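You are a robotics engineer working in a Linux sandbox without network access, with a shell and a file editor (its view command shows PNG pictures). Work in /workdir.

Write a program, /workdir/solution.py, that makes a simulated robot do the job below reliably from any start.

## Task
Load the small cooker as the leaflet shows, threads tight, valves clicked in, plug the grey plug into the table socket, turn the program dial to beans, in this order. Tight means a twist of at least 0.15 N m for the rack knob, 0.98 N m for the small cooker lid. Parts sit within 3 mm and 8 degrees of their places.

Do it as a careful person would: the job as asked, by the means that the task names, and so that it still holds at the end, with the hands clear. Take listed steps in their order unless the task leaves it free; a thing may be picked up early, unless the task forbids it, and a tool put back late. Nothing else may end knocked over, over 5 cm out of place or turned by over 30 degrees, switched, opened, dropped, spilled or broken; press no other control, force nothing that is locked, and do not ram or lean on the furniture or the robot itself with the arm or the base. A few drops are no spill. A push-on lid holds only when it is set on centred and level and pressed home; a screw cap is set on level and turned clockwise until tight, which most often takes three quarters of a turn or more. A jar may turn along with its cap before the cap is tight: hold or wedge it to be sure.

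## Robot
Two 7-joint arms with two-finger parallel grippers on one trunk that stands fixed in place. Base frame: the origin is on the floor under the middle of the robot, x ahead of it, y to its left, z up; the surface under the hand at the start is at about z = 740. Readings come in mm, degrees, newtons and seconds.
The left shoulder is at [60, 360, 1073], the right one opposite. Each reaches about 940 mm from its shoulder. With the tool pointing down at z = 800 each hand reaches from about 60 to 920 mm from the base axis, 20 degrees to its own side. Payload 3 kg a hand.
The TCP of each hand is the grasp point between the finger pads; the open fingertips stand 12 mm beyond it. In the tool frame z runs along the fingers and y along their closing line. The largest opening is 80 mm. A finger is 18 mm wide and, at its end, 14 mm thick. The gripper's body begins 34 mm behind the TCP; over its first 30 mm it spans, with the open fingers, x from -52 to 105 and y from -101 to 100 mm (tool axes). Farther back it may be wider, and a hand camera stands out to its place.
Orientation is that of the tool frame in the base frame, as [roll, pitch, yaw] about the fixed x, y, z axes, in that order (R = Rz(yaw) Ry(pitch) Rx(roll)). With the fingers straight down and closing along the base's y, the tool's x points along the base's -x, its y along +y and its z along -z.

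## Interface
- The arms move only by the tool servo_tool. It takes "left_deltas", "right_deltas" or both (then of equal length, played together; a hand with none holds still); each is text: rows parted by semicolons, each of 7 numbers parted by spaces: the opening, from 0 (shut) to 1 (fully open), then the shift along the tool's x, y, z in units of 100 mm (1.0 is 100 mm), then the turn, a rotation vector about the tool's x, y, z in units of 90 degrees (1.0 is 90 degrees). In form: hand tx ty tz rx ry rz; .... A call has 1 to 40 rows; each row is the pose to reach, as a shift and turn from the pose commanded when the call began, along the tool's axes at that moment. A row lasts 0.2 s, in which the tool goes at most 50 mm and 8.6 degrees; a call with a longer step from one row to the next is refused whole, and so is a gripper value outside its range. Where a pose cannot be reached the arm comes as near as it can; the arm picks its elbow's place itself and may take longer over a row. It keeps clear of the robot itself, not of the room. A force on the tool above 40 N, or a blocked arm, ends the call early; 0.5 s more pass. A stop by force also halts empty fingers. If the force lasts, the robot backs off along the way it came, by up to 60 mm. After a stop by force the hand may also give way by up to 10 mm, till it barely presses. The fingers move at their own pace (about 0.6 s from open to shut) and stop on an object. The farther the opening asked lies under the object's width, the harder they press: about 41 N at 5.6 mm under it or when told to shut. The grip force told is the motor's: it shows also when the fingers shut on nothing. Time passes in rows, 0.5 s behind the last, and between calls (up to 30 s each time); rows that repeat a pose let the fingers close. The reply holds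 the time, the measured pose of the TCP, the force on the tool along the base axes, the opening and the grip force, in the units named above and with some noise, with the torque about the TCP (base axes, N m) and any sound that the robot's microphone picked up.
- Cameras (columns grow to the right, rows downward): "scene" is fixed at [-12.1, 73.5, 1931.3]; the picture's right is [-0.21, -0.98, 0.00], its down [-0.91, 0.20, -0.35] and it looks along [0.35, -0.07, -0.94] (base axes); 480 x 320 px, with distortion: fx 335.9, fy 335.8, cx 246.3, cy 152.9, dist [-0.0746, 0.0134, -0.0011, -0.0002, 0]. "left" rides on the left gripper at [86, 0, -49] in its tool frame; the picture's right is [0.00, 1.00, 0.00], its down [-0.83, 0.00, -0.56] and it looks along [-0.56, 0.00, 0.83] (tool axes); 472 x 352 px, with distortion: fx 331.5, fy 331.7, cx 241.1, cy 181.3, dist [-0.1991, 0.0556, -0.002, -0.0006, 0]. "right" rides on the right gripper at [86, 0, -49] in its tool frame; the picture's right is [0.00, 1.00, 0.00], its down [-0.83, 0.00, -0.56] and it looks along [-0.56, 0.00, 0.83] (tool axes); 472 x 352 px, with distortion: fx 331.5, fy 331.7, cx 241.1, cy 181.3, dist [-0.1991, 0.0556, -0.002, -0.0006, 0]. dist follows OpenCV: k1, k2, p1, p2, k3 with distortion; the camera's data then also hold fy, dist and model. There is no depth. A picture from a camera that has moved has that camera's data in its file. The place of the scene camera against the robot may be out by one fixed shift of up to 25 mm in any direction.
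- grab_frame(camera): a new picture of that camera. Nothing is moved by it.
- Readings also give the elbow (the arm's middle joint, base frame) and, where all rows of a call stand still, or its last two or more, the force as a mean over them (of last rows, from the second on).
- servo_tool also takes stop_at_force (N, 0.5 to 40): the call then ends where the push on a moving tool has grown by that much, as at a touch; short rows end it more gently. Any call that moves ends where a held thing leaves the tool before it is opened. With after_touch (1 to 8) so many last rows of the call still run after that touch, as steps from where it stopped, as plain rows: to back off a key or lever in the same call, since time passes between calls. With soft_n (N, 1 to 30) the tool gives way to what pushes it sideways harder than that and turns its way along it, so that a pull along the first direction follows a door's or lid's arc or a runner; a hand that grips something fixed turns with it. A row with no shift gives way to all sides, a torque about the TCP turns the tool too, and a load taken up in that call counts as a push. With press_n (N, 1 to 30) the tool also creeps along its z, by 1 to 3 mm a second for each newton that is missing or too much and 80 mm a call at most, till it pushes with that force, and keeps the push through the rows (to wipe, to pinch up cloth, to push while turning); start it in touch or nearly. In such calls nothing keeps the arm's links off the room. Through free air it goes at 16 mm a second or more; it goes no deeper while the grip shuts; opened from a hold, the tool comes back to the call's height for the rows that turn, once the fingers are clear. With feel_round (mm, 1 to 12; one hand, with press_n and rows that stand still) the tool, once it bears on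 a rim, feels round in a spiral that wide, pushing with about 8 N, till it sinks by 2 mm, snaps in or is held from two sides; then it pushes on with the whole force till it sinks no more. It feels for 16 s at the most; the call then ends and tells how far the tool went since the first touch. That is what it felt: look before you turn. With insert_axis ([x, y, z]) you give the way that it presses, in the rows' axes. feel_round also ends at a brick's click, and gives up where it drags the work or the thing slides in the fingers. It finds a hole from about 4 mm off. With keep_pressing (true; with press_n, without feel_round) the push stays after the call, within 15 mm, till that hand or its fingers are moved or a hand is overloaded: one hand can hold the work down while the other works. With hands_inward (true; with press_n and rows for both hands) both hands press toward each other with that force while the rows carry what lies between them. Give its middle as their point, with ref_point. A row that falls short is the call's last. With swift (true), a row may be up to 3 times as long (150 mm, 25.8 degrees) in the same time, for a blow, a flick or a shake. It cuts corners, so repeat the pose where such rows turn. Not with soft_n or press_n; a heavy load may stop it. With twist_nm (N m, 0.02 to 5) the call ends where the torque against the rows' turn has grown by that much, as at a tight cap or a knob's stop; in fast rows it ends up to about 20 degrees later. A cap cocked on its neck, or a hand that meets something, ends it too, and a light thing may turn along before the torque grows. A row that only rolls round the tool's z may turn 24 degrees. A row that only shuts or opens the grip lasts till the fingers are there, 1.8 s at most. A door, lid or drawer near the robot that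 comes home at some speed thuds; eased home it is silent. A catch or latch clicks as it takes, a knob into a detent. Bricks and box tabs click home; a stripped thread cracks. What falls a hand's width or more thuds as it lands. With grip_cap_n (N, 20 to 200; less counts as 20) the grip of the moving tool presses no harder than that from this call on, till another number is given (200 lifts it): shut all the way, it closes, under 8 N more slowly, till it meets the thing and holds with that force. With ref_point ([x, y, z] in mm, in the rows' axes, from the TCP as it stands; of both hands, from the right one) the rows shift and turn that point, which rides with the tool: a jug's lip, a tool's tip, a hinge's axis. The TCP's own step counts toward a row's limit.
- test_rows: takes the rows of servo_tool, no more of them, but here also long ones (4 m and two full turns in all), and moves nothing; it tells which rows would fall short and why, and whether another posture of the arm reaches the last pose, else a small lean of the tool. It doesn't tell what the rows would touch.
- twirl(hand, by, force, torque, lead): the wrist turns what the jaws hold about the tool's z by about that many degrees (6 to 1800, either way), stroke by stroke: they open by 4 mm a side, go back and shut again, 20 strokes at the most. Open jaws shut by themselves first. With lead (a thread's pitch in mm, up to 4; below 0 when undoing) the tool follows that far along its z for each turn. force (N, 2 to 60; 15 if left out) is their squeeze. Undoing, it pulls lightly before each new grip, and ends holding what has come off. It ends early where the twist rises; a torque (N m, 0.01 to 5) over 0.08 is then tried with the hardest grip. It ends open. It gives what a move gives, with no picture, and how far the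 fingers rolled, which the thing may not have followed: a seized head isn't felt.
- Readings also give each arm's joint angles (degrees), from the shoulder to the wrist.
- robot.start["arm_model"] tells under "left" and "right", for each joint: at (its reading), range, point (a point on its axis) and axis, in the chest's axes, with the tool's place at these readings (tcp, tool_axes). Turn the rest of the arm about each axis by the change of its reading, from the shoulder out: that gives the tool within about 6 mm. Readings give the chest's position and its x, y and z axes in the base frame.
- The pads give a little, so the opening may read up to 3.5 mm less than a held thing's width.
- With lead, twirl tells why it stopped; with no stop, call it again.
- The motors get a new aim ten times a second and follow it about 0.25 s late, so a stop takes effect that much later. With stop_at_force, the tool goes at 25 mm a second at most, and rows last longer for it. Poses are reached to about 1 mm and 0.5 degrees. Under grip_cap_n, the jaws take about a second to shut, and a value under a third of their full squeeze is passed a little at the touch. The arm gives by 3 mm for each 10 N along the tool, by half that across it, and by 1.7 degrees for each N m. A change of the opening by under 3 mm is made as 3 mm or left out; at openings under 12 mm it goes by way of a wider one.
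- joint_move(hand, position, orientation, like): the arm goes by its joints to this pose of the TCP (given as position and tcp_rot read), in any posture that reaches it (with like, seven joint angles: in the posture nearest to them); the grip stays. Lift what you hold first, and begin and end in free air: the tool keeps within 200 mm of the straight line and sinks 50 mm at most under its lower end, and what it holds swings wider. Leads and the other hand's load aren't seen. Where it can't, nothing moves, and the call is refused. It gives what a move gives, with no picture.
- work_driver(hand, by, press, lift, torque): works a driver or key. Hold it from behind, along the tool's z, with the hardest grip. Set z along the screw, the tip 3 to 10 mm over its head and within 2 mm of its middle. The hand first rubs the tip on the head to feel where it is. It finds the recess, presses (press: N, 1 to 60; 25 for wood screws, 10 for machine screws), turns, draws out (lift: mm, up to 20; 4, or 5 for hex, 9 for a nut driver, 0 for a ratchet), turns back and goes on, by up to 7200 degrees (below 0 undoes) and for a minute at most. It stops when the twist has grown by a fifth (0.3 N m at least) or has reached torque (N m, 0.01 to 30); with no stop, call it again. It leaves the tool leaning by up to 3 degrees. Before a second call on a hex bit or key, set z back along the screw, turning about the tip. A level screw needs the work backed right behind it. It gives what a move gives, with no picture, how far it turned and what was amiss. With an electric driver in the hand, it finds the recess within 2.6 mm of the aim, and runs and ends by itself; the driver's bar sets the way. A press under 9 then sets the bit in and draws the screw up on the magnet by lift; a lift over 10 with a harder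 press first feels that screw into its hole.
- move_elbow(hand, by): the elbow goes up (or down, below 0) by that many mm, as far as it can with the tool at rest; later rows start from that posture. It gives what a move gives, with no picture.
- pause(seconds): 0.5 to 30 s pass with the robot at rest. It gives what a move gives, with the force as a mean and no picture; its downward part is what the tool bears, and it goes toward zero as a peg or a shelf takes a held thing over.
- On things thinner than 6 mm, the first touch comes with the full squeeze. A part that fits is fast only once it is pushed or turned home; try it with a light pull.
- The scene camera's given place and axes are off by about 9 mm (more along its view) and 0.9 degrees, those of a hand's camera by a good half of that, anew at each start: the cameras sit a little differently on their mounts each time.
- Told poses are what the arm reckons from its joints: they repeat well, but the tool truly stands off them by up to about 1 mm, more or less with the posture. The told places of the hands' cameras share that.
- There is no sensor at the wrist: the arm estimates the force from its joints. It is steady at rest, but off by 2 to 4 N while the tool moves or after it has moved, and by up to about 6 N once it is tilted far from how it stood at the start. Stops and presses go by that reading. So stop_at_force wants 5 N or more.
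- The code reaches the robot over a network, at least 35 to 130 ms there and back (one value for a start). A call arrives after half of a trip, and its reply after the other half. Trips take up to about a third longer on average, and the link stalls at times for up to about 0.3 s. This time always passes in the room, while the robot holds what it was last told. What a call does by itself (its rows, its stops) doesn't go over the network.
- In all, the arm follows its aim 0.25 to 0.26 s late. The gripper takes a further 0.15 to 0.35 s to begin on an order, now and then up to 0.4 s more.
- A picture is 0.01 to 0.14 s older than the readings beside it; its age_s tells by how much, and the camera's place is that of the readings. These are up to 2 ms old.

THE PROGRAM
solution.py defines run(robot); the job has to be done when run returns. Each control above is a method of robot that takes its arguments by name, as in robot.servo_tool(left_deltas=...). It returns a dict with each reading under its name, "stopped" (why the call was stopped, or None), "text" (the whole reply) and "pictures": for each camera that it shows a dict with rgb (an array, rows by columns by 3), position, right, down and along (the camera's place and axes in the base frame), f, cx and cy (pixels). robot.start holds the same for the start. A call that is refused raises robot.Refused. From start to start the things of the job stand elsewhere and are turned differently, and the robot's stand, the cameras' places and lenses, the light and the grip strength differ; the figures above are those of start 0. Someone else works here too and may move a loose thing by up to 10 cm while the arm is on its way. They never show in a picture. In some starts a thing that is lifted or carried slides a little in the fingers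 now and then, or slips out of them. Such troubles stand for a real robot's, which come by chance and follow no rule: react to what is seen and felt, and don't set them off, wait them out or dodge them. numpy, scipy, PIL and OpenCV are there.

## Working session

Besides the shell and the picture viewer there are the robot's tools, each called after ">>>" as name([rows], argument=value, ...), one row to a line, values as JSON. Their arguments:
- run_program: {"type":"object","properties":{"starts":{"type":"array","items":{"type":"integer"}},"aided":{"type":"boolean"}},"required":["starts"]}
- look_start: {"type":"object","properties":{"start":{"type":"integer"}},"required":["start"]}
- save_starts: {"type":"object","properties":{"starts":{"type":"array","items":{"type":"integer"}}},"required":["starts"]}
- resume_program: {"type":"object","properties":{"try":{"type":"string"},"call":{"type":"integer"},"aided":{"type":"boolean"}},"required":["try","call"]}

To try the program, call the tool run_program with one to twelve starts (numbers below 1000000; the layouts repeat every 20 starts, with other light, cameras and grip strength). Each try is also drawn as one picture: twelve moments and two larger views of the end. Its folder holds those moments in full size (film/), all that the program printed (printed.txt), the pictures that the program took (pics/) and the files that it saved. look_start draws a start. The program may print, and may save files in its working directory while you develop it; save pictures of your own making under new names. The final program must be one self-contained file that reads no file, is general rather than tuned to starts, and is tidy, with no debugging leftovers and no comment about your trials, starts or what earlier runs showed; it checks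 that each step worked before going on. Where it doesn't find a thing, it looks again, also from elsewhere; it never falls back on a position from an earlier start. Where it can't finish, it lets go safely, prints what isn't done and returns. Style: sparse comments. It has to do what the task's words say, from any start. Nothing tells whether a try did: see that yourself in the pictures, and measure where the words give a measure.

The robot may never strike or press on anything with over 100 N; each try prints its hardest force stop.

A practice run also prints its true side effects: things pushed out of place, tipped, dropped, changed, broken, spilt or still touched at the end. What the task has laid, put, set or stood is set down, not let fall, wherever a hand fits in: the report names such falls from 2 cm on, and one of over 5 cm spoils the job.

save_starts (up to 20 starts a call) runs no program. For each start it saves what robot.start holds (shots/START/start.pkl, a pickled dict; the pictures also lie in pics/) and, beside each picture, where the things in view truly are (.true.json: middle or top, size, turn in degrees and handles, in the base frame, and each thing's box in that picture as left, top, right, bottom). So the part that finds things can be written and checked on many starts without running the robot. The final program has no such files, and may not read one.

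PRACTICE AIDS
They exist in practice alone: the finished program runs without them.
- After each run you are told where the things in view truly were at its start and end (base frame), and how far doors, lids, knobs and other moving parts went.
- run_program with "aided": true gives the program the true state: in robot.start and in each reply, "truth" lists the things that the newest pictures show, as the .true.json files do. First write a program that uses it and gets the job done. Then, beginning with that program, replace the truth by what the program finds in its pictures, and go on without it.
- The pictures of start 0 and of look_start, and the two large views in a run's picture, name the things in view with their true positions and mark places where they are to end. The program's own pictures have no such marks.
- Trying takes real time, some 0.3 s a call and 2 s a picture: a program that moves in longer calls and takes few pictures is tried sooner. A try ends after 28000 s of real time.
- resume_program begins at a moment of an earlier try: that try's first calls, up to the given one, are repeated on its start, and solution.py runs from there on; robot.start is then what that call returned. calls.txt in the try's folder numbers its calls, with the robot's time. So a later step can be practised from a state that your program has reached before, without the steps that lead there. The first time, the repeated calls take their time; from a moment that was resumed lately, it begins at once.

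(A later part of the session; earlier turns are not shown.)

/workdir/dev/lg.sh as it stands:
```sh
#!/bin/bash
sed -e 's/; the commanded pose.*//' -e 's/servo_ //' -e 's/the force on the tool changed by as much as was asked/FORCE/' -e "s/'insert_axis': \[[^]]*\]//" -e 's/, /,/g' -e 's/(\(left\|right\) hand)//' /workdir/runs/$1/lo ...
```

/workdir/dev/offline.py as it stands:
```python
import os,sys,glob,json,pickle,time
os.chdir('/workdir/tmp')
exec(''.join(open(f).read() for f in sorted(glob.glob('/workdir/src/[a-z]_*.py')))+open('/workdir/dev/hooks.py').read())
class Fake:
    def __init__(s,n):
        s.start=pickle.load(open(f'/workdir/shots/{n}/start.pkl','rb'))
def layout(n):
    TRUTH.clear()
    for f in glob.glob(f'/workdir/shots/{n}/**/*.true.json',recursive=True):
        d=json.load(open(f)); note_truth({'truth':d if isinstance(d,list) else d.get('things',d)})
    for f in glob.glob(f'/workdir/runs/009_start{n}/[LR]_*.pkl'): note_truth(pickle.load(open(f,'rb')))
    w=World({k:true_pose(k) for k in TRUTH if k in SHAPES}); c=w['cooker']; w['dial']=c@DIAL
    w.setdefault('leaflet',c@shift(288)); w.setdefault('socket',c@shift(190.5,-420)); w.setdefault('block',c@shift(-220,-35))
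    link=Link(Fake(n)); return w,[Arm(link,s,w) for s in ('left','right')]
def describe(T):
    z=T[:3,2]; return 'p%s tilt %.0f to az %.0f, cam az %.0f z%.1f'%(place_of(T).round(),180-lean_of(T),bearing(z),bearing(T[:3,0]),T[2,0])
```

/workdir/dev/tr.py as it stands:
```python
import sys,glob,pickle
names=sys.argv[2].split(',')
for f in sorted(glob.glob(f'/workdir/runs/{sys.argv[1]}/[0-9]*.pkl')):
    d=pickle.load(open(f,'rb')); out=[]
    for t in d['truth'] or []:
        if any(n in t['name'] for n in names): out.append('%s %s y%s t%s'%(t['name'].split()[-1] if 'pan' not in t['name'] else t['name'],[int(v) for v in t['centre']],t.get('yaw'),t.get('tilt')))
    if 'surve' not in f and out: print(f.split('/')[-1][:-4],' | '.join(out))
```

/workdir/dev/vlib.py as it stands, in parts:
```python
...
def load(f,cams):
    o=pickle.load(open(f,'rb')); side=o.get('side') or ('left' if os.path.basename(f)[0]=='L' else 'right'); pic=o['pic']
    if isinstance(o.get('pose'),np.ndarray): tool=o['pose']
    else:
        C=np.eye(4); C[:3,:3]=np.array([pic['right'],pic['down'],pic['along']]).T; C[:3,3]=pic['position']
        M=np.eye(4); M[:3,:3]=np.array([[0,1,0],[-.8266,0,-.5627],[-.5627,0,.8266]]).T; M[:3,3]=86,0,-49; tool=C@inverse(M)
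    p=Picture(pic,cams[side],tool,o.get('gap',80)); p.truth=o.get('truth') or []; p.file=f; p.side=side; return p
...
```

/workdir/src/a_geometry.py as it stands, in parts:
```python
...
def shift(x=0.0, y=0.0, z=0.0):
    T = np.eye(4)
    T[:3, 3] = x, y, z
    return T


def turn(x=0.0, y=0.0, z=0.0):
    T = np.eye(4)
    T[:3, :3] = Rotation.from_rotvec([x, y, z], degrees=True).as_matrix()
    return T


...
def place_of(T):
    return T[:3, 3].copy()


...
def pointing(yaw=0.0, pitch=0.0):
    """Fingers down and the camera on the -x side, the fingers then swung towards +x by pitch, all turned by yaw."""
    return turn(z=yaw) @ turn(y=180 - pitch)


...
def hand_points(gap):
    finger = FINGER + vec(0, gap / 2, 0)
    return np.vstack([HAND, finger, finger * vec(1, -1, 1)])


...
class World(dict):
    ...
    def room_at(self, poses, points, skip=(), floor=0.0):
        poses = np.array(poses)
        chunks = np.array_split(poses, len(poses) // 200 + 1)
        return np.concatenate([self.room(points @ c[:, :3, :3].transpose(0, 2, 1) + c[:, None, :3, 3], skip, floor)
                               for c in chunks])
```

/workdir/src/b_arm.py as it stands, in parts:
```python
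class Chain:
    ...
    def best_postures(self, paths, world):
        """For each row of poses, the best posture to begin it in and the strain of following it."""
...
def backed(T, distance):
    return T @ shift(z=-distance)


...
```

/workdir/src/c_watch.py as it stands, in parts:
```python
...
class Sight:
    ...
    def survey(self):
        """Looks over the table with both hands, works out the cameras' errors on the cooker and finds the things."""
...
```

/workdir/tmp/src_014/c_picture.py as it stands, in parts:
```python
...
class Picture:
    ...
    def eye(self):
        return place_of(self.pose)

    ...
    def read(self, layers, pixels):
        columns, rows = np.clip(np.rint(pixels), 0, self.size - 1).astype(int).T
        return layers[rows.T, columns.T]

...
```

```bash
cd /workdir && for s in 40 41 43 47 49; do echo "=== $s"; dev/lg.sh 015_start$s 230 | awk '/STEP lid/,/STEP steam/' | grep -E "press_n|stop_at_force': (14|7)|FAILURE|feel" | head -14 | sed -e 's/ q\[.*\]//' ; done
```

```text
=== 40
#193 t514 l {'stop_at_force': 14} p[479.1,19.3,1010.7] r[-179.9,-0.1,126.0] F[-0.7,-0.7,-4.2] M[0.36,0.19,0.41] gap 17.7 stopped in row 11 : FORCE
#194 t517 l {'press_n': 16} p[477.8,24.9,1010.1] r[180.0,0.2,97.0] F[-3.2,-2.7,9.8] M[0.32,0.17,0.72] gap 17.7 
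#195 t519 l {'press_n': 16} p[477.8,26.4,1010.1] r[179.7,0.0,87.3] F[-1.7,-3.2,9.0] M[0.34,0.1,0.92] gap 18.3 
#196 t521 l {'press_n': 16} p[477.8,26.8,1009.8] r[179.9,0.1,82.5] F[-4.3,-5.7,7.7] M[0.04,-0.24,0.95] gap 19.7 
#197 t522 l {'press_n': 16} p[478.0,27.2,1009.8] r[179.7,0.0,77.7] F[-6.1,-5.5,9.2] M[-0.05,-0.42,0.97] gap 21.5 
#198 t524 l {'press_n': 16} p[477.8,28.2,1009.3] r[179.6,0.3,73.5] F[-5.3,-9.2,10.0] M[0.29,0.02,1.18] gap 23.2 
#199 t526 l {'press_n': 16} p[477.9,28.7,1009.0] r[179.5,0.3,69.9] F[-6.0,-9.2,8.7] M[-0.08,-0.28,1.28] gap 24.9 
#200 t527 l {'press_n': 16} p[477.9,29.6,1009.2] r[179.5,0.3,66.4] F[-7.9,-7.6,8.0] M[0.06,-0.2,1.39] gap 26.4 
FAILURE the lid does not lock
FAILURE the left hand was stopped on its way (stopped in row 3 : the force on the tool passed its limit at 44 N (the readings are from after the stop)
FAILURE the left hand was stopped on its way (stopped in row 3 : the force on the tool passed its limit at 42 N (the readings are from after the stop)
FAILURE the lid slipped in the hand
FAILURE the lid was not found
=== 41
#160 t449 r {'stop_at_force': 14} p[530.0,-30.1,1010.2] r[-180.0,0.1,-53.7] F[-4.5,0.1,-5.0] M[-0.09,-0.02,-0.21] gap 17.6 stopped in row 11 : FORCE
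#161 t453 r {'press_n': 16} p[528.0,-24.9,1009.8] r[-179.7,0.1,-82.3] F[-9.9,-5.9,7.8] M[0.09,0.14,0.76] gap 17.6 
#162 t454 r {'press_n': 16} p[528.2,-22.7,1009.7] r[-179.6,0.0,-92.0] F[-10.3,-7.9,8.9] M[-0.03,-0.24,0.7] gap 18.2 
#163 t456 r {'press_n': 16} p[528.2,-22.2,1009.3] r[-179.6,0.0,-97.1] F[-8.0,-7.8,8.0] M[-0.1,-0.32,0.82] gap 19.6 
#164 t458 r {'press_n': 16} p[527.9,-21.7,1008.9] r[-179.8,-0.2,-101.7] F[-11.8,-9.8,8.1] M[-0.04,-0.22,1.09] gap 21.3 
#165 t459 r {'press_n': 16} p[528.0,-20.8,1008.9] r[-179.7,-0.2,-105.4] F[-13.6,-10.8,9.4] M[-0.01,-0.4,0.94] gap 22.7 
#166 t461 r {'press_n': 16} p[528.1,-20.0,1008.8] r[-179.6,-0.2,-109.5] F[-13.9,-10.3,9.9] M[0.08,-0.33,1.19] gap 24.4 
=== 43
#169 t472 r {'stop_at_force': 7} p[510.2,293.3,831.0] r[-179.7,19.8,-53.7] F[-0.2,0.9,-7.1] M[-0.08,0.19,-0.07] gap 17.7 stopped in row 10 : FORCE
#186 t503 l {'stop_at_force': 14} p[479.2,-129.7,1011.1] r[179.7,-0.2,126.1] F[-2.6,-0.3,-4.9] M[0.12,0.04,0.1] gap 17.7 stopped in row 11 : FORCE
#187 t506 l {'press_n': 16} p[477.8,-124.2,1010.4] r[179.9,0.3,97.3] F[-3.2,-2.9,9.5] M[0.42,0.29,0.71] gap 17.7 
#188 t508 l {'press_n': 16} p[477.7,-122.3,1010.3] r[179.8,0.5,87.9] F[-4.1,-3.1,10.2] M[0.25,0.35,0.95] gap 18.2 
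#189 t510 l {'press_n': 16} p[477.7,-121.8,1010.0] r[179.6,0.6,82.5] F[-3.6,-3.8,9.8] M[-0.05,-0.01,0.81] gap 20.0 
#190 t512 l {'press_n': 16} p[477.9,-121.2,1009.8] r[179.4,0.6,78.0] F[-4.4,-5.0,9.9] M[0.08,-0.08,1.07] gap 21.4 
#191 t513 l {'press_n': 16} p[477.9,-120.4,1009.8] r[179.4,0.5,74.1] F[-3.0,-8.6,9.8] M[0.37,0.14,1.13] gap 23.0 
#192 t515 l {'press_n': 16} p[477.8,-119.7,1009.6] r[179.5,0.4,70.5] F[-2.9,-8.0,8.6] M[0.17,0.12,1.29] gap 24.6 
#193 t516 l {'press_n': 16} p[478.0,-119.0,1009.7] r[179.6,0.7,66.8] F[-6.5,-5.9,11.5] M[0.11,0.04,1.47] gap 26.5 
=== 47
#178 t474 r {'stop_at_force': 14} p[579.7,-30.6,1011.1] r[-179.7,0.3,-53.7] F[-5.8,-3.1,-6.1] M[0.02,-0.05,0.15] gap 17.6 stopped in row 10 : FORCE
#179 t478 r {'press_n': 16} p[577.9,-24.8,1010.8] r[-179.8,0.1,-82.6] F[-10.5,-12.4,9.5] M[0.4,0.09,0.73] gap 17.6 
#180 t480 r {'press_n': 16} p[577.4,-22.5,1010.7] r[-179.6,0.1,-91.9] F[-9.5,-12.2,9.1] M[0.03,0.01,0.85] gap 18.1 
#181 t481 r {'press_n': 16} p[576.4,-20.1,1010.3] r[-179.6,0.1,-97.0] F[-11.7,-9.0,8.9] M[0.11,0.18,0.96] gap 19.0 
#182 t483 r {'press_n': 16} p[576.1,-18.2,1010.1] r[-179.9,-0.1,-101.8] F[-12.8,-7.3,8.7] M[0.17,0.17,0.94] gap 20.4 
#183 t484 r {'press_n': 16} p[575.7,-16.7,1010.2] r[-179.9,0.1,-105.4] F[-14.5,-7.4,8.6] M[0.11,0.21,1.05] gap 21.1 
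#184 t486 r {'press_n': 16} p[576.4,-14.9,1010.3] r[-179.8,0.1,-109.4] F[-12.6,-7.4,7.4] M[0.36,0.34,1.19] gap 22.3 
#185 t487 r {'press_n': 16} p[576.9,-10.7,1009.4] r[-179.7,0.4,-113.5] F[-13.2,1.9,8.1] M[0.14,0.14,0.97] gap 22.7 
FAILURE the lid does not lock
#191 t504 r {'stop_at_force': 7} p[436.9,-344.2,823.6] r[-179.8,0.1,-54.5] F[2.2,-2.3,-6.9] M[0.19,0.27,-0.08] gap 17.5 stopped in row 21 : FORCE
#218 t547 r {'stop_at_force': 14} p[578.1,-19.6,1010.8] r[-179.7,-0.1,-57.1] F[-2.2,-2.0,-5.1] M[-0.04,0.26,0.01] gap 17.6 stopped in row 10 : FORCE
#219 t551 r {'press_n': 16} p[576.5,-14.1,1010.5] r[-179.9,-0.2,-86.0] F[-8.3,-11.5,8.1] M[0.47,0.38,0.66] gap 17.6 
#220 t553 r {'press_n': 16} p[576.3,-11.8,1010.3] r[-179.7,-0.2,-95.3] F[-9.4,-10.5,8.8] M[-0.06,0.12,0.66] gap 17.9 
#221 t554 r {'press_n': 16} p[575.1,-8.2,1010.1] r[-179.8,-0.2,-100.3] F[-13.2,-7.3,9.6] M[0.09,0.13,0.61] gap 18.8 
=== 49
#242 t588 l {'stop_at_force': 7} p[510.6,322.6,824.0] r[179.7,20.1,125.9] F[0.6,0.0,-2.5] M[-0.15,0.19,0.08] gap 17.7 
#257 t612 l {'stop_at_force': 14} p[480.4,-80.2,1009.7] r[179.5,0.0,125.9] F[-2.7,1.1,-6.8] M[0.1,0.11,0.26] gap 17.4 stopped in row 10 : FORCE
#258 t615 l {'press_n': 16} p[478.2,-74.9,1009.3] r[179.6,-0.1,97.4] F[-6.9,2.9,8.1] M[0.12,-0.28,0.9] gap 17.7 
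#259 t617 l {'press_n': 16} p[478.3,-73.3,1009.2] r[179.9,0.2,87.4] F[-6.6,-0.5,6.2] M[-0.11,-0.09,1.04] gap 18.3 
#260 t619 l {'press_n': 16} p[478.3,-73.4,1009.0] r[179.7,0.3,82.6] F[-7.2,-3.6,8.1] M[0.21,-0.03,0.93] gap 19.7 
#261 t620 l {'press_n': 16} p[478.3,-72.9,1008.8] r[179.6,0.2,78.0] F[-7.0,-4.5,8.0] M[-0.14,-0.2,1.08] gap 21.5 
#262 t622 l {'press_n': 16} p[478.1,-72.4,1008.5] r[179.6,0.4,73.9] F[-6.2,-6.5,8.9] M[0.21,-0.02,1.25] gap 22.9 
#263 t624 l {'press_n': 16} p[478.2,-71.7,1008.3] r[179.4,0.6,70.3] F[-8.2,-7.7,9.0] M[0.39,-0.29,1.41] gap 24.6 
#264 t626 l {'press_n': 16} p[478.2,-71.1,1008.2] r[179.5,0.3,66.5] F[-7.5,-7.3,9.4] M[0.28,0.16,1.34] gap 26.4 
FAILURE the lid does not lock
FAILURE the left hand was stopped on its way (stopped in row 2 : the force on the tool passed its limit at 40 N (the readings are from after the stop)
FAILURE the left hand was stopped on its way (stopped in row 2 : the force on the tool passed its limit at 40 N (the readings are from after the stop)
FAILURE the left hand was stopped on its way (stopped in row 2 : the force on the tool passed its limit at 46 N (the readings are from after the stop)
FAILURE the lid was not found
```

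```bash
cd /workdir && cat src/c_models.py
```

```text
CLOSE, FAR = 1, -1
COLOURS = ('any', 'red', 'blue', 'yellow', 'wood', 'white', 'grey', 'dark', 'plain')


class Model:
    """What a thing looks like: points on its edges, each between two faces, and points on its coloured faces."""

    def __init__(self, *pieces):
        (self.points, self.tangents, self.left, self.right, self.sharp, self.sight,
         self.spots, self.normals, self.colours) = (np.concatenate(column) for column in zip(*pieces))
        self.middle = (self.points.min(0) + self.points.max(0)) / 2
        self.size = norm(self.points - self.middle).max()

    def seen_from(self, eye):
        """Which edge points lie on the outline or on a plain crease, and which spots face the eye."""
        view = unit(eye - self.points)
        a, b = (view * self.left).sum(1), (view * self.right).sum(1)
        edges = ((a * b < 0) | self.sharp & (np.minimum(a, b) > .15)) & (np.abs((view * self.tangents).sum(1)) < .88)
        return edges & (self.sight * (300 - norm(eye - self.middle)) >= 0), (unit(eye - self.spots) * self.normals).sum(1) > .3


def loft(loops, colour='any', pitch=3.0, frame=np.eye(4), sharp=55, caps=(0, 1), sight=0):
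    """The skin over closed loops that run anticlockwise, from the bottom up. An end without a cap has no edge;
    sight is CLOSE or FAR for a piece that looks so from there alone."""
    loops = list(carry(frame, np.array(loops, float)))
    middles = [np.tile(loop.mean(0), (len(loop), 1)) for loop in (loops[0], loops[-1])]
    a = np.array(middles[:1] * caps[0] + loops + middles[1:] * caps[1])
    b = np.roll(a, -1, 1)
    normals = unit(np.cross(b[1:] - a[:-1], a[1:] - b[:-1]))
    start, end, left, right = (np.vstack([p.reshape(-1, 3), q.reshape(-1, 3)]) for p, q in [
        (a[1:-1], a[:-1]), (b[1:-1], a[1:]), (normals[:-1], np.roll(normals, 1, 1)), (normals[1:], normals)])
    bend = (left * right).sum(1)
    counts = np.floor(norm(end - start) / pitch + np.arange(len(start)) * .618 % 1).astype(int) * (bend < .9999)
    i = np.repeat(np.arange(len(start)), counts)
    along = (np.concatenate([np.arange(n) for n in counts]) + .5) / counts[i]
    points = start[i] + (end - start)[i] * along[:, None]

    area = np.cumsum(norm(np.cross(b[1:] - a[:-1], a[1:] - b[:-1])).ravel() / 2)
    k = np.arange(.5, area[-1] / (2.5 * pitch) ** 2 * (colour != 'any'))
    j = np.searchsorted(area, k * (2.5 * pitch) ** 2)
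    u, v = (.15 + .7 * (k * f % 1)[:, None] for f in (.755, .57))
    low, high = (p.reshape(-1, 3)[j] * (1 - u) + q.reshape(-1, 3)[j] * u for p, q in [(a[:-1], b[:-1]), (a[1:], b[1:])])
    return (points, unit(end - start)[i], left[i], right[i], bend[i] < np.cos(np.radians(sharp)),
            np.full(len(i), sight), low * (1 - v) + high * v, normals.reshape(-1, 3)[j], np.full(len(j), COLOURS.index(colour)))


def lathe(profile, *style, **options):
    a = np.linspace(0, 2 * np.pi, int(24 + max(r for r, _ in profile) / 2), endpoint=False)
    return loft([np.c_[r * np.cos(a), r * np.sin(a), z + 0 * a] for r, z in profile], *style, **options)


def oblong(x, y, z, radius=0.0):
    """A level loop round a rectangle, with its corners rounded."""
    corners = [(x[1] - radius, y[1] - radius), (x[0] + radius, y[1] - radius),
               (x[0] + radius, y[0] + radius), (x[1] - radius, y[0] + radius)]
    return [(cx + radius * np.cos(a), cy + radius * np.sin(a), z) for i, (cx, cy) in enumerate(corners)
            for a in np.radians(90 * i + np.linspace(0, 90, 4 if radius else 1))]


def brick(x, y, z, *style, radius=0.0, **options):
    """A box with all its edges rounded."""
    steps = [(1 - np.sin(a), 1 - np.cos(a)) for a in np.radians([0, 45, 90])] if radius else [(0, 0)]
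    levels = [(radius * d, z[0] + radius * h) for d, h in steps] + [(radius * d, z[1] - radius * h) for d, h in steps[::-1]]
    return loft([oblong((x[0] + d, x[1] - d), (y[0] + d, y[1] - d), h, radius and radius - d + .01) for d, h in levels],
                *style, **options)


def patch(x, y, *style, **options):
    return loft([oblong(x, y, -.1), oblong(x, y, 0)], *style, **options)


def disc(radius, *style, **options):
    return lathe([(radius, -.1), (radius, 0)], *style, **options)


def holder(frame, x, y, depth):
    inner = both(x - 2), both(y - 2)
    return loft([oblong(both(x), both(y), -depth), oblong(both(x), both(y), 0), oblong(*inner, 0), oblong(*inner, -1)],
                'dark', 3, frame, caps=(1, 0))


def pan(colour, filling):
    return Model(lathe([(79.4, 5), (81.9, 42), (80.1, 42), (79.1, 30)], colour, 5, caps=OPEN),
                 lathe([(13.6, 28), (13.6, 41), (12.6, 42), (6.4, 42), (6.4, 41)], colour, 2.5, caps=OPEN, sharp=40),
                 lathe([(70, 26), (25, 26)], filling, 8, caps=OPEN))


def cap(colour, radius, height):
    return Model(lathe([(radius - .5, 0), (radius, .5), (radius, height - 2.6), (radius - .8, height - .8),
                        (radius - 2.6, height)], colour, 2))


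OPEN = (0, 0)
FACING = turn(y=-90) @ turn(z=-90)
MODELS = {
    'cooker': Model(
        lathe([(114.4, 160), (114.4, 184.8), (97.1, 184.8), (94, 177)], 'dark', 6, caps=OPEN),
        *[brick((116, 138.4), both(26.2), (167.2, 177.3), 'dark', 4, frame=turn(z=a), radius=2) for a in (65, -115)],
        patch(both(50.4), (43, 156), 'plain', 5, shift(-119.2) @ FACING),
        holder(SPOON_HOLDER, 4.8, 29, 47.4), holder(CUP_HOLDER, 23.2, 13.8, 22.7)),
    'dial': Model(brick(both(4.7), both(17.5), (8, 22), 'dark', 2, frame=FACING, radius=1.5),
                  patch(both(1.8), (1.9, 16.1), 'white', .8, FACING @ shift(z=22.2))),
    'leaflet': Model(patch(both(213), (0, 332), 'plain', 10, LEAFLET @ FACING),
                     patch(both(229), (143, 157), 'any', 10, shift(-96) @ FACING)),
    'socket': Model(
        patch(both(42), (5.8, 88), 'white', 4, FACING), disc(25.6, 'any', 4, FACING @ shift(0, 46.4)),
        brick((10.7, 53.3), both(45.5), (3, 93), 'white', 5, radius=2),
        *[patch((x - 1.4, x + 1.4), (46.7, 54.1), 'any', 1, FACING, sight=CLOSE) for x in both(6.2)],
        disc(2.4, 'any', 1, FACING @ shift(0, 38.4), sight=CLOSE)),
    'block': Model(brick(both(18), both(18), (0, 15.5), 'wood', 2.5), disc(3.9, 'any', 2, shift(z=15.5))),
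    'pot': Model(lathe([(99, 138.4), (100.1, 138.9), (100.1, 139.6), (91, 139.6), (91, 134)], 'plain', 6, caps=OPEN),
                 lathe([(93.4, 15), (93.4, 125)], 'any', 8, caps=OPEN)),
    'rack': Model(
        lathe([(69.4, 15.2), (70.4, 15.2), (70.4, 15.5), (61.6, 15.5), (61.6, 15.2), (62.6, 15.2)], 'plain', 5, caps=OPEN),
        *[brick((14, 58), both(4.2), (15.2, 15.5), 'plain', 4, frame=turn(z=a)) for a in (0, 120, 240)],
        lathe([(5.8, 25), (5.8, 96.8), (3.1, 96.8)], 'any', 3, caps=OPEN), lathe([(3.1, 99), (3.1, 110)], 'any', 1.5)),
    'bean pan': pan('blue', 'dark'),
    'rice pan': pan('yellow', 'any'),
    'knob': cap('red', 15.3, 22),
    'lid': Model(
        lathe([(111.4, 0), (114.4, 0), (114.8, 24), (110.8, 31), (100, 40), (60, 46)], 'dark', 6),
        lathe([(11.3, -10), (11.3, 0), (3.5, 0), (3.5, -1)], 'plain', 1.2, FLOAT_SEAT, caps=OPEN),
        lathe([(4, -11), (4, 0)], 'any', 1.2, STEAM_PIN),
        lathe([(9.2, -38), (9.2, 38)], 'any', 5, LID_HANDLE @ turn(y=90), caps=OPEN)),
    'steam valve': cap('grey', 13.5, 24),
    'float valve': Model(lathe([(2.2, 0), (2.9, .7), (2.9, 9.9)], 'plain', 1.2, caps=(1, 0)),
                         lathe([(6.5, 10.9), (6.5, 22.9), (5.8, 23.6)], 'red', 1.5)),
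    'drip cup': Model(loft([oblong(both(x), both(y), z, radius) for x, y, z, radius in [
        (19.8, 11.8, 0, 1.8), (19.8, 11.3, 42.9, 1.8), (19.3, 10.9, 42.9, 1), (19.3, 10.9, 41, 1)]],
        'plain', 2.5, caps=(1, 0))),
    'spoon': Model(loft([oblong(both(x), both(y), z, 1.5) for x, y, z in [
        (2, 13.2, 0), (2, 19.8, 3.5), (2, 25.4, 11), (2, 25.4, 54), (6.7, 8.8, 73.5), (6.7, 8.8, 168.6)]], 'white', 3)),
    'plug': Model(
        brick((-27.4, 0), both(13.4), (0, 24.2), 'plain', 2, radius=3.4, sight=CLOSE),
        patch((-26.8, -.6), both(13), 'any', 2, shift(z=23), sight=FAR),
        *[brick((2, 15.9), (y - .75, y + .75), (12.4, 21.2), 'any', 2.5) for y in both(6.4)],
        lathe([(2.3, 2), (2.3, 19.8)], 'any', 2, shift(z=4.1) @ turn(y=90), sight=CLOSE),
        lathe([(6, 28), (4.5, 39)], 'plain', 2, shift(z=12) @ turn(y=-90), caps=OPEN)),
}
```

```bash
cd /workdir && dev/lg.sh 015_start48 250 | awk '/STEP drip/,/STEP spoon/' | grep -v -E "look|REFIT cooker" | head -40 | sed -e 's/ F\[.*gap/ gap/'
```

```text
STEP drip cup real 1440 cpu 72
PLAN drip cup right 23.7 [ 311.5 -144.6  780. ] [ 553.5 -141.5  894. ] 30
#297 t677 l  p[401.3,600.7,1148.9] r[-179.6,0.2,-145.1] gap 0.0 q[-41,-26,5,133,2,72,-2] 
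#298 t678 l  p[400.1,599.4,1150.2] r[179.7,-0.1,-145.1] gap 0.0 q[-41,-26,5,133,2,73,-2] 
#300 t680 r  p[400.0,-599.6,1190.2] r[179.9,0.1,145.0] gap 58.2 q[-12,-28,-18,128,-9,79,8] 
#301 t682 joint_ r  p[379.8,-179.0,1189.9] r[-179.9,-30.1,103.5] gap 58.2 q[-18,-42,24,138,44,91,72] 
#303 t685 r  p[320.1,-178.8,840.7] r[179.7,-29.8,104.0] gap 58.2 q[-14,-7,45,166,78,34,35] 
   REFIT drip cup True rate 0.74 share 1.00 moved [0.1 0.6 0. ] at [ 311.5 -144.   740. ] err [0.5 0.  0. ] yaw 13.7/-166 tilt 0.0/0
#305 t687 r  p[315.8,-159.4,807.8] r[-179.8,-29.9,103.7] gap 58.2 q[-12,6,46,162,84,24,28] 
#306 t689 r {'stop_at_force': 9} p[311.4,-143.8,779.6] r[-179.7,-29.9,103.7] gap 58.2 q[-11,18,47,158,93,15,18] 
#307 t691 r {'grip_cap_n': 25} p[311.4,-144.0,779.6] r[-179.8,-30.4,103.7] gap 39.6 q[-12,18,47,158,93,16,18] 
#308 t693 r  p[318.1,-173.3,831.6] r[-179.8,-30.4,103.7] gap 39.6 q[-16,-3,47,166,80,32,33] 
FAILURE the right hand found no way there
#309 t696 r  p[318.1,-173.2,831.6] r[-179.8,-30.4,103.7] gap 39.6 q[-16,-3,47,165,80,32,33] 
#311 t697 r  p[319.3,-173.8,831.3] r[-179.8,-30.4,103.7] gap 39.6 q[-16,-3,47,165,79,32,33] 
#312 t702 r {'stop_at_force': 7} p[311.6,-144.1,779.6] r[-179.8,-30.4,103.7] gap 39.6 q[-11,18,47,158,93,16,18] stopped in row 21 : FORCE
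#313 t704 r  p[311.6,-144.0,779.6] r[-179.8,-30.4,103.7] gap 53.7 q[-11,18,47,158,93,16,18] 
#314 t705 r  p[319.2,-177.7,839.9] r[-179.9,-30.2,103.6] gap 53.7 q[-16,-6,47,166,78,34,35] 
   REFIT drip cup True rate 0.74 share 1.00 moved [1.2 0.2 0. ] at [ 312.5 -143.8  740. ] err [0.5 0.2 0. ] yaw 13.8/-166 tilt 0.2/0
#317 t709 r  p[379.6,-178.3,1190.3] r[-179.8,-30.2,103.6] gap 79.8 q[-18,-41,24,138,44,91,72] 
#318 t714 joint_ r  p[520.0,-100.7,1189.7] r[-180.0,-14.1,-37.0] gap 79.8 q[27,-9,6,114,-13,72,-106] 
#320 t716 r  p[547.2,-101.8,1141.0] r[-180.0,-14.1,-37.1] gap 79.8 q[26,-5,6,115,-14,65,-106] 
#323 t722 r  p[401.1,-599.7,1149.2] r[-180.0,-0.3,145.3] gap 79.8 q[-17,-26,-16,133,-7,73,6] 
#324 t723 r  p[400.4,-600.9,1150.4] r[-180.0,-0.2,144.8] gap 79.8 q[-17,-26,-16,133,-7,73,6] 
#326 t727 l  p[404.3,76.0,1130.0] r[179.9,-4.0,143.3] gap 80.1 q[-7,-24,41,127,15,76,-10] 
PLAN drip cup right 22.3 [ 312.6 -143.8  780. ] [ 553.9 -141.5  894. ] 30
#329 t731 l  p[399.8,601.0,1148.6] r[180.0,-0.1,-145.0] gap 80.1 q[-40,-26,4,133,2,72,-2] 
#331 t734 r  p[399.8,-600.2,1190.2] r[180.0,0.0,144.8] gap 57.6 q[-17,-27,-15,128,-7,79,6] 
#332 t736 joint_ r  p[379.6,-177.4,1190.2] r[-179.8,-30.1,103.6] gap 57.6 q[-18,-41,24,138,44,91,72] 
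#334 t739 r  p[321.3,-179.0,840.3] r[-179.9,-29.8,103.8] gap 57.6 q[-15,-6,46,166,77,34,35] 
   REFIT drip cup True rate 0.74 share 1.00 moved [-0.2  0.2  0. ] at [ 312.2 -143.6  740. ] err [0.2 0.4 0. ] yaw 13.8/-166 tilt 0.2/0
#336 t740 r  p[316.3,-158.5,807.4] r[-179.9,-29.8,103.8] gap 57.6 q[-13,7,47,162,84,23,28] 
#337 t743 r {'stop_at_force': 9} p[312.5,-144.0,779.9] r[-179.4,-30.4,103.6] gap 57.6 q[-11,18,46,158,91,16,19] 
#338 t745 r {'grip_cap_n': 25} p[312.5,-144.1,780.0] r[-179.4,-30.4,103.6] gap 39.6 q[-11,18,46,158,91,16,19] 
#339 t747 r  p[320.2,-173.0,832.3] r[-179.4,-30.4,103.5] gap 39.6 q[-14,-3,46,165,78,32,34] 
FAILURE the right hand found no way there
#340 t749 r  p[320.2,-173.1,832.3] r[-179.4,-30.4,103.6] gap 39.6 q[-14,-3,46,165,78,32,34] 
#342 t751 r  p[320.2,-173.1,832.3] r[-179.4,-30.4,103.6] gap 39.6 q[-14,-3,46,165,78,32,34] 
#343 t755 r {'stop_at_force': 7} p[312.4,-145.6,780.2] r[-179.3,-30.4,103.6] gap 39.6 q[-13,18,48,158,91,16,19] stopped in row 20 : FORCE
#344 t756 r  p[312.5,-145.6,780.0] r[-179.4,-30.4,103.5] gap 53.7 q[-13,18,48,158,91,16,19] 
```

```bash
cd /workdir && dev/lg.sh 015_start44 230 | awk '/STEP spoon/,/STEP plug/' | grep -v -E "look|REFIT cooker" | head -30 | sed -e 's/ q\[.*\]//'; dev/lg.sh 015_start43 230 | awk '/STEP knob/,/STEP lid/' | tail -12
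```

```text
STEP spoon real 1426 cpu 76
PLAN spoon right 7.6 [ 468.8 -549.4  756. ] [472.  102.5 929.6] 28
#297 t644 r  p[417.5,-573.4,861.8] r[179.9,27.9,-155.1] F[-0.2,-0.8,-0.2] M[0.01,0.13,0.14] gap 35.8 
   REFIT spoon True rate 0.83 share 1.00 moved [0.9 0.9 0. ] at [ 564.8 -504.1  746.7] err [ 0.8  1.  -0.3] yaw -155.0/-155 tilt 90.0/90
#299 t646 r  p[455.7,-554.6,784.7] r[-179.7,28.2,-154.8] F[0.3,0.4,-1.0] M[-0.06,0.04,0.09] gap 35.8 
#300 t648 r {'stop_at_force': 9} p[470.0,-548.3,755.3] r[179.7,28.1,-155.0] F[0.4,-0.2,1.0] M[-0.05,0.14,0.2] gap 35.8 
#301 t649 r {'grip_cap_n': 200} p[470.0,-548.3,755.3] r[179.7,28.1,-155.0] F[0.4,-0.2,1.1] M[-0.04,0.16,0.2] gap 17.2 
#302 t651 r  p[469.8,-548.1,815.2] r[179.8,28.0,-155.1] F[0.1,0.5,-0.9] M[-0.01,0.25,0.0] gap 17.2 
#304 t658 r  p[472.6,102.4,1006.2] r[179.9,-62.0,-61.7] F[-2.0,3.5,0.7] M[-0.08,0.25,-0.07] gap 16.9 
#305 t659 r  p[471.9,101.7,982.9] r[179.9,-62.0,-61.8] F[-1.9,3.2,1.9] M[-0.03,0.32,-0.06] gap 16.9 
#306 t661 r {'stop_at_force': 6} p[471.9,101.7,972.1] r[179.9,-62.0,-61.8] F[-0.1,3.7,1.4] M[-0.04,0.27,-0.08] gap 16.9 stopped in row 4 : FORCE
#307 t678 r {'press_n': 10,'feel_round': 4} p[475.9,103.6,971.4] r[-179.6,-61.4,-63.4] F[-4.2,8.8,10.3] M[-0.14,0.36,-0.12] gap 16.9
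#308 t679 r {'stop_at_force': 6} p[476.1,104.1,971.5] r[-179.7,-61.6,-63.3] F[-1.4,6.0,2.8] M[-0.23,0.26,-0.12] gap 16.9 stopped in row 3 : FORCE
#309 t696 r {'press_n': 10,'feel_round': 4} p[474.5,99.2,971.6] r[-178.8,-61.9,-66.8] F[2.2,4.1,8.8] M[0.04,0.26,-0.2] gap 16.9
#310 t697 r {'stop_at_force': 6} p[474.1,99.6,971.8] r[-179.1,-61.7,-66.6] F[0.5,4.3,3.9] M[0.15,0.39,-0.21] gap 16.9 stopped in row 2 : FORCE
#311 t714 r {'press_n': 10,'feel_round': 4} p[471.9,97.7,971.6] r[-179.8,-61.8,-64.4] F[0.4,1.1,9.3] M[-0.23,0.18,0.02] gap 16.9
#312 t715 r  p[471.6,97.7,979.2] r[-179.9,-61.3,-64.3] F[0.6,3.1,1.0] M[-0.11,0.3,-0.23] gap 16.9 
FAILURE the spoon does not go in
#313 t716 r  p[471.7,97.7,979.2] r[-179.8,-61.3,-64.3] F[0.6,3.1,1.0] M[-0.1,0.31,-0.23] gap 16.9 
#315 t723 r  p[469.4,-548.8,818.1] r[-180.0,28.0,-154.9] F[0.3,-0.2,-1.8] M[0.06,0.14,0.04] gap 16.9 
#316 t724 r  p[470.1,-548.1,815.3] r[-180.0,28.0,-154.8] F[0.8,0.5,-0.6] M[-0.04,0.21,0.13] gap 16.9 
#317 t728 r {'stop_at_force': 7} p[469.9,-547.9,762.4] r[179.2,28.3,-155.2] F[-0.2,-1.0,0.3] M[-0.01,0.31,0.12] gap 16.9 stopped in row 18 : FORCE
#318 t730 r  p[470.2,-547.6,763.4] r[179.2,28.3,-155.2] F[0.0,-1.0,-0.7] M[0.02,0.28,0.04] gap 30.9 
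#319 t732 r  p[418.5,-573.0,868.6] r[179.3,28.3,-155.2] F[1.7,0.7,-1.3] M[0.02,0.25,0.0] gap 30.9 
   REFIT spoon True rate 0.84 share 1.00 moved [2.1 7.3 0. ] at [ 566.8 -496.5  746.7] err [ 1.6  0.9 -0.3] yaw -152.2/-152 tilt 90.0/90
#322 t736 r  p[576.5,-150.2,1131.2] r[-180.0,-4.3,-87.0] F[0.5,-1.3,-0.8] M[0.09,0.1,-0.01] gap 79.9 
#323 t736 r  p[574.8,-150.6,1132.2] r[-179.9,-3.6,-87.0] F[2.1,-1.4,-0.5] M[0.18,0.28,-0.01] gap 79.9 
#326 t741 r  p[400.3,-600.0,1151.7] r[-179.8,0.0,145.0] F[0.8,-1.5,-1.0] M[0.04,0.16,0.04] gap 79.9 
#327 t742 r  p[400.2,-599.8,1149.8] r[-179.8,0.0,145.1] F[2.9,-1.6,-0.5] M[0.1,0.34,0.04] gap 79.9 
#329 t744 l  p[400.3,599.2,1190.0] r[180.0,-0.1,-144.8] F[-2.2,0.0,-1.1] M[-0.15,-0.18,0.24] gap 79.7 
#145 t430 l  p[490.3,-121.6,920.6] r[-180.0,-0.3,49.2] F[0.7,-0.7,0.3] M[0.26,0.07,0.01] gap 59.8 q[22,30,30,104,-19,51,-70] 
#146 t432 l  p[489.8,-122.0,990.6] r[-180.0,-0.3,49.3] F[1.0,-1.9,-0.6] M[0.17,0.11,-0.09] gap 59.8 q[20,24,32,102,-15,58,-73] 
#148 t434 l  p[469.0,-160.6,1126.5] r[-180.0,-34.0,59.9] F[1.1,-0.8,-0.2] M[0.2,0.15,0.08] gap 79.8 q[46,34,24,66,-40,104,-54] 
   look 149_knob l
   REFIT knob True rate 0.63 share 1.00 moved [ -2.5   1.4 -22. ] at [ 489.5 -119.6  881. ] err [ -0.5   2.4 -22. ] yaw 2.7/91 tilt 0.0/0
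   GAUGE True knob [-1.   2.4] true [0. 2.]
#151 t436 l  p[475.4,-148.9,1046.4] r[179.8,-29.1,60.5] F[0.0,0.1,-0.7] M[-0.02,0.07,-0.16] gap 79.8 q[40,32,25,80,-37,89,-50] 
   look 152_knob l
#154 t441 l  p[479.0,-128.7,1051.6] r[179.8,-9.2,-150.2] F[0.5,0.0,-0.2] M[0.12,0.02,-0.15] gap 79.8 q[38,19,11,96,6,68,75] 
   look 155_knob l
   REFIT knob True rate 0.56 share 1.00 moved [-0.9  0.5 -0.9] at [ 491.  -120.5  902.1] err [ 1.   1.5 -0.9] yaw 1.0/91 tilt 0.0/0
STEP lid real 1040 cpu 60
```

```bash
cd /workdir && cp -r src tmp/src_015 && dev/lg.sh 015_start46 230 | awk '/STEP float/,/END/' | grep -v -E "look|REFIT cooker|^#" | head -20; cat > dev/t15.py <<'EOF'
exec(open('/workdir/dev/offline.py').read())
w,arms=layout(6); w['robot']=np.eye(4)
sw,outline=pickle.load(open('/workdir/runs/015_start46/survey.pkl','rb'))
w.update(sw)
for k in ('pot','rack','bean pan','rice pan','knob','steam valve'): w.pop(k)
c=w['cooker']; w['lid']=c@shift(z=186)@turn(z=-90)
print(place_of(c), place_of(w['float valve']), w['float valve'][:3,2], place_of(w['block']), place_of(w['drip cup']))
name='float valve'
for yaw in (0,180,90,-90):
  for pitch in (0,15,25,35,45,55,-20,-35,-45,-55,-65):
    L=17 if yaw in (0,180) else 12
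    tool=shift(-7,0,L)@turn(y=90)@turn(z=yaw)@shift(-4*np.sign(pitch),0,14.5+abs(pitch)/18)@pointing(0,pitch)
    T=w[name]@tool; op=32 if yaw in (0,180) else 42
    r=w.room_at([T,backed(T,30)],hand_points(op),[name],floor=15)
    if r.min()>-6: print(yaw,pitch,describe(T),r.round(1),[a.chain.best_postures(np.array([[backed(T,70),T]]),w)[1].round() for a in arms])
EOF
export OMP_NUM_THREADS=1 OPENBLAS_NUM_THREADS=1; python dev/t15.py
```

```text
STEP float valve real 1417 cpu 69
PLAN drip cup right 7.2 [ 378.  -166.2  774. ] [ 490. -300.  774.] 0
   REFIT drip cup True rate 0.86 share 1.00 moved [ 0.2 -0.2  0. ] at [ 378.2 -166.4  740. ] err [-0.8  0.6  0. ] yaw 122.6/123 tilt 0.0/0
   REFIT drip cup True rate 0.83 share 1.00 moved [0.4 1.6 0. ] at [ 489.9 -298.4  739.6] err [-1.1  0.6 -0.4] yaw 89.6/90 tilt 0.1/0
FAILURE there is no way to take the float valve
FAILURE there is no way to take the float valve
FAILURE there is no way to take the float valve
FAILURE there is no way to take the float valve
FAILURE there is no way to take the float valve
END real 1575 cpu 87
[538.7 -22.9 740. ] [399.3 -51.  746.5] [-1.   0.2  0. ] [319.1 -58.2 740. ] [ 378.  -166.2  740. ]
0 15 p[379. -47. 755.] tilt 15 to az -12, cam az 168 z-0.3 [-4.5 -1.3] [array([1.]), array([1.])]
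0 25 p[379. -47. 755.] tilt 25 to az -12, cam az 168 z-0.4 [-5.1  4.5] [array([2.]), array([4.])]
0 35 p[379. -47. 756.] tilt 35 to az -12, cam az 168 z-0.6 [ 0.1 17.6] [array([4.]), array([5.])]
180 -45 p[379. -47. 756.] tilt 45 to az -12, cam az -12 z0.7 [-3.  16.8] [array([1.]), array([1.])]
180 -55 p[379. -47. 757.] tilt 55 to az -12, cam az -12 z0.8 [-4.3 12.8] [array([1.]), array([1.])]
```

```bash
cd /workdir && dev/lg.sh 015_start51 260 | awk '/STEP knob/,/STEP lid/' | grep -E "twirl|feel|stop_at|GAUGE" | sed -e 's/ q\[.*\] / /' ; echo; dev/lg.sh 015_start48 260 | awk '/STEP pot/,/STEP lid/' | grep -E "twirl|feel|GAUGE|STEP" | sed -e 's/ q\[.*\] / /'; python dev/tr.py 015_start48 "inner pot,rack knob,pan rack" | head -14
```

```text
#146 t248 l {'stop_at_force': 9} p[370.7,-10.3,757.5] r[179.9,28.1,161.7] F[-0.5,-0.6,-1.2] M[-0.03,-0.02,0.05] gap 49.6 
#151 t262 l {'stop_at_force': 7} p[550.5,360.0,757.4] r[179.8,28.1,150.0] F[-0.7,-0.3,0.9] M[-0.25,-0.29,0.22] gap 28.8 stopped in row 11 : FORCE
#159 t271 l {'stop_at_force': 9} p[550.6,360.6,756.4] r[179.9,-0.2,105.5] F[-1.2,-1.5,-0.8] M[0.22,-0.04,0.02] gap 49.9 
#166 t283 l {'stop_at_force': 6} p[540.3,-20.8,925.7] r[180.0,-0.1,104.7] F[-0.4,-1.0,-0.6] M[-0.08,-0.18,0.11] gap 28.2 stopped in row 7 : FORCE
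#167 t290 twirl l {'by': 1200,'force': 20,'torque': 0.25,'lead': 1} p[540.4,-23.3,925.1] r[-179.9,-0.1,-85.1] F[0.2,0.4,-0.9] M[0.01,0.06,0.24] gap 44.5 stops so far: 1,the hardest at 40 N | stopped: the force on the tool passed its
#168 t354 twirl l {'by': 1200,'force': 20,'torque': 0.25,'lead': 1} p[540.4,-21.1,922.3] r[-179.5,0.2,-85.9] F[-1.8,-0.4,0.4] M[0.04,-0.16,0.0] gap 44.8 stops so far: 1,the hardest at 40 N | fingers rolled: 900.0 | strokes: 6
#169 t419 twirl l {'by': 1200,'force': 20,'torque': 0.25,'lead': 1} p[543.8,-20.6,920.2] r[-179.8,0.0,-76.6] F[-1.4,-1.2,-1.1] M[0.1,-0.03,0.01] gap 44.8 stops so far: 1,the hardest at 40 N | fingers rolled: 890.0 | strokes: 6
#170 t455 twirl l {'by': 1200,'force': 20,'torque': 0.25,'lead': 1} p[542.2,-20.9,919.5] r[-180.0,0.2,88.4] F[0.1,-1.1,-0.3] M[0.29,0.06,0.14] gap 44.8 stops so far: 1,the hardest at 40 N | fingers rolled: 184.0 | strokes: 4 | stoppe
   GAUGE True knob [1.9 3.1] true [2. 3.]
#179 t466 l {'stop_at_force': 9} p[542.4,-20.6,919.2] r[-180.0,0.3,88.3] F[0.6,-0.9,0.5] M[-0.11,0.2,0.38] gap 44.8 stops so far: 1,the hardest at 40 N
   GAUGE True pot [0.5 1.3] true [1. 1.] knob [ 0.7 -0.8] true [ 1. -1.]
#190 t483 l {'stop_at_force': 9} p[540.4,-23.6,920.6] r[-179.8,0.0,88.4] F[-1.0,-2.4,0.4] M[0.31,-0.15,0.15] gap 45.1 stops so far: 1,the hardest at 40 N
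   GAUGE True pot [0.2 1.4] true [0. 1.] knob [-0.4  0. ] true [0. 0.]

STEP pot real 212 cpu 49
   GAUGE True pot [1.  1.1] true [1. 1.]
STEP rack real 307 cpu 51
   GAUGE True rack [0.4 0.8] true [0. 1.]
STEP bean pan real 376 cpu 53
   GAUGE True bean pan [2.4 0.5] true [3. 0.]
STEP rice pan real 441 cpu 54
   GAUGE True rice pan [3.2 0.2] true [3. 0.]
STEP knob real 538 cpu 57
#164 t309 l {'press_n': 10,'feel_round': 3} p[492.1,-22.2,927.1] r[-179.9,0.3,90.2] F[0.2,0.2,-0.1] M[-0.01,0.02,-0.04] gap 28.5 | stopped in row 5 : it sank and bears again,o
#165 t374 twirl l {'by': 1200,'force': 20,'torque': 0.25,'lead': 1} p[491.5,-24.0,923.5] r[-179.4,-0.2,-90.0] F[-1.8,0.5,0.3] M[0.02,-0.13,0.12] gap 44.7 fingers rolled: 1080.0 | strokes: 7
#166 t439 twirl l {'by': 1200,'force': 20,'torque': 0.25,'lead': 1} p[492.2,-23.0,921.0] r[179.6,-0.7,-90.4] F[-1.9,1.1,0.9] M[-0.17,-0.12,-0.04] gap 44.7 fingers rolled: 900.0 | strokes: 6
#167 t476 twirl l {'by': 1200,'force': 20,'torque': 0.25,'lead': 1} p[493.6,-23.1,920.5] r[-179.9,0.8,112.9] F[-0.5,1.9,0.2] M[-0.31,0.04,0.0] gap 45.0 fingers rolled: 217.0 | strokes: 4 | stopped: the twist at the wrist rose to the 
   GAUGE True knob [3.2 1.1] true [3. 1.]
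   GAUGE True pot [3.1 1.4] true [3. 1.] knob [1.  1.9] true [1. 2.]
   GAUGE True pot [2.8 1.8] true [3. 2.] knob [1.4 1.2] true [1. 1.]
STEP lid real 1126 cpu 62
049_pot pot [562, 262, 810] y-103.0 t0 | pan rack [319, 231, 796] y44.0 t0 | knob [328, -71, 751] y-46.0 t0
064_pot pot [491, -23, 870] y-106.0 t0 | pan rack [319, 231, 796] y44.0 t0 | knob [328, -71, 751] y-46.0 t0
069_rack pot [491, -23, 870] y-106.0 t0 | pan rack [319, 231, 796] y44.0 t0 | knob [328, -71, 751] y-46.0 t0
082_rack pot [491, -23, 870] y-106.0 t0 | pan rack [490, -23, 859] y34.0 t0 | knob [328, -71, 751] y-46.0 t0
087_bean pot [491, -23, 870] y-106.0 t0 | pan rack [490, -23, 859] y34.0 t0 | knob [328, -71, 751] y-46.0 t0
101_bean pot [491, -23, 870] y-106.0 t0 | pan rack [492, -24, 859] y34.0 t0 | knob [328, -71, 751] y-46.0 t0
105_rice pot [491, -23, 870] y-106.0 t0 | pan rack [492, -24, 859] y34.0 t0 | knob [328, -71, 751] y-46.0 t0
115_rice pot [491, -23, 870] y-106.0 t0 | pan rack [492, -24, 859] y34.0 t0 | knob [328, -71, 751] y-46.0 t0
118_rice pot [491, -23, 870] y-106.0 t0 | pan rack [492, -24, 859] y34.0 t0 | knob [328, -71, 751] y-46.0 t0
132_rice pot [491, -23, 870] y-106.0 t0 | pan rack [492, -24, 859] y34.0 t0 | knob [328, -71, 751] y-46.0 t0
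138_knob pot [491, -23, 870] y-106.0 t0 | pan rack [492, -24, 859] y34.0 t0 | knob [328, -71, 751] y-46.0 t0
148_knob pot [491, -23, 870] y-106.0 t0 | pan rack [492, -24, 859] y34.0 t0 | knob [520, 240, 751] y-58.0 t0
155_knob pot [491, -23, 870] y-106.0 t0 | pan rack [492, -24, 859] y34.0 t0 | knob [520, 240, 751] y-58.0 t0
172_knob pot [493, -23, 870] y-106.0 t0 | pan rack [493, -23, 859] y27.0 t0 | knob [493, -23, 914] y-75.0 t0
```

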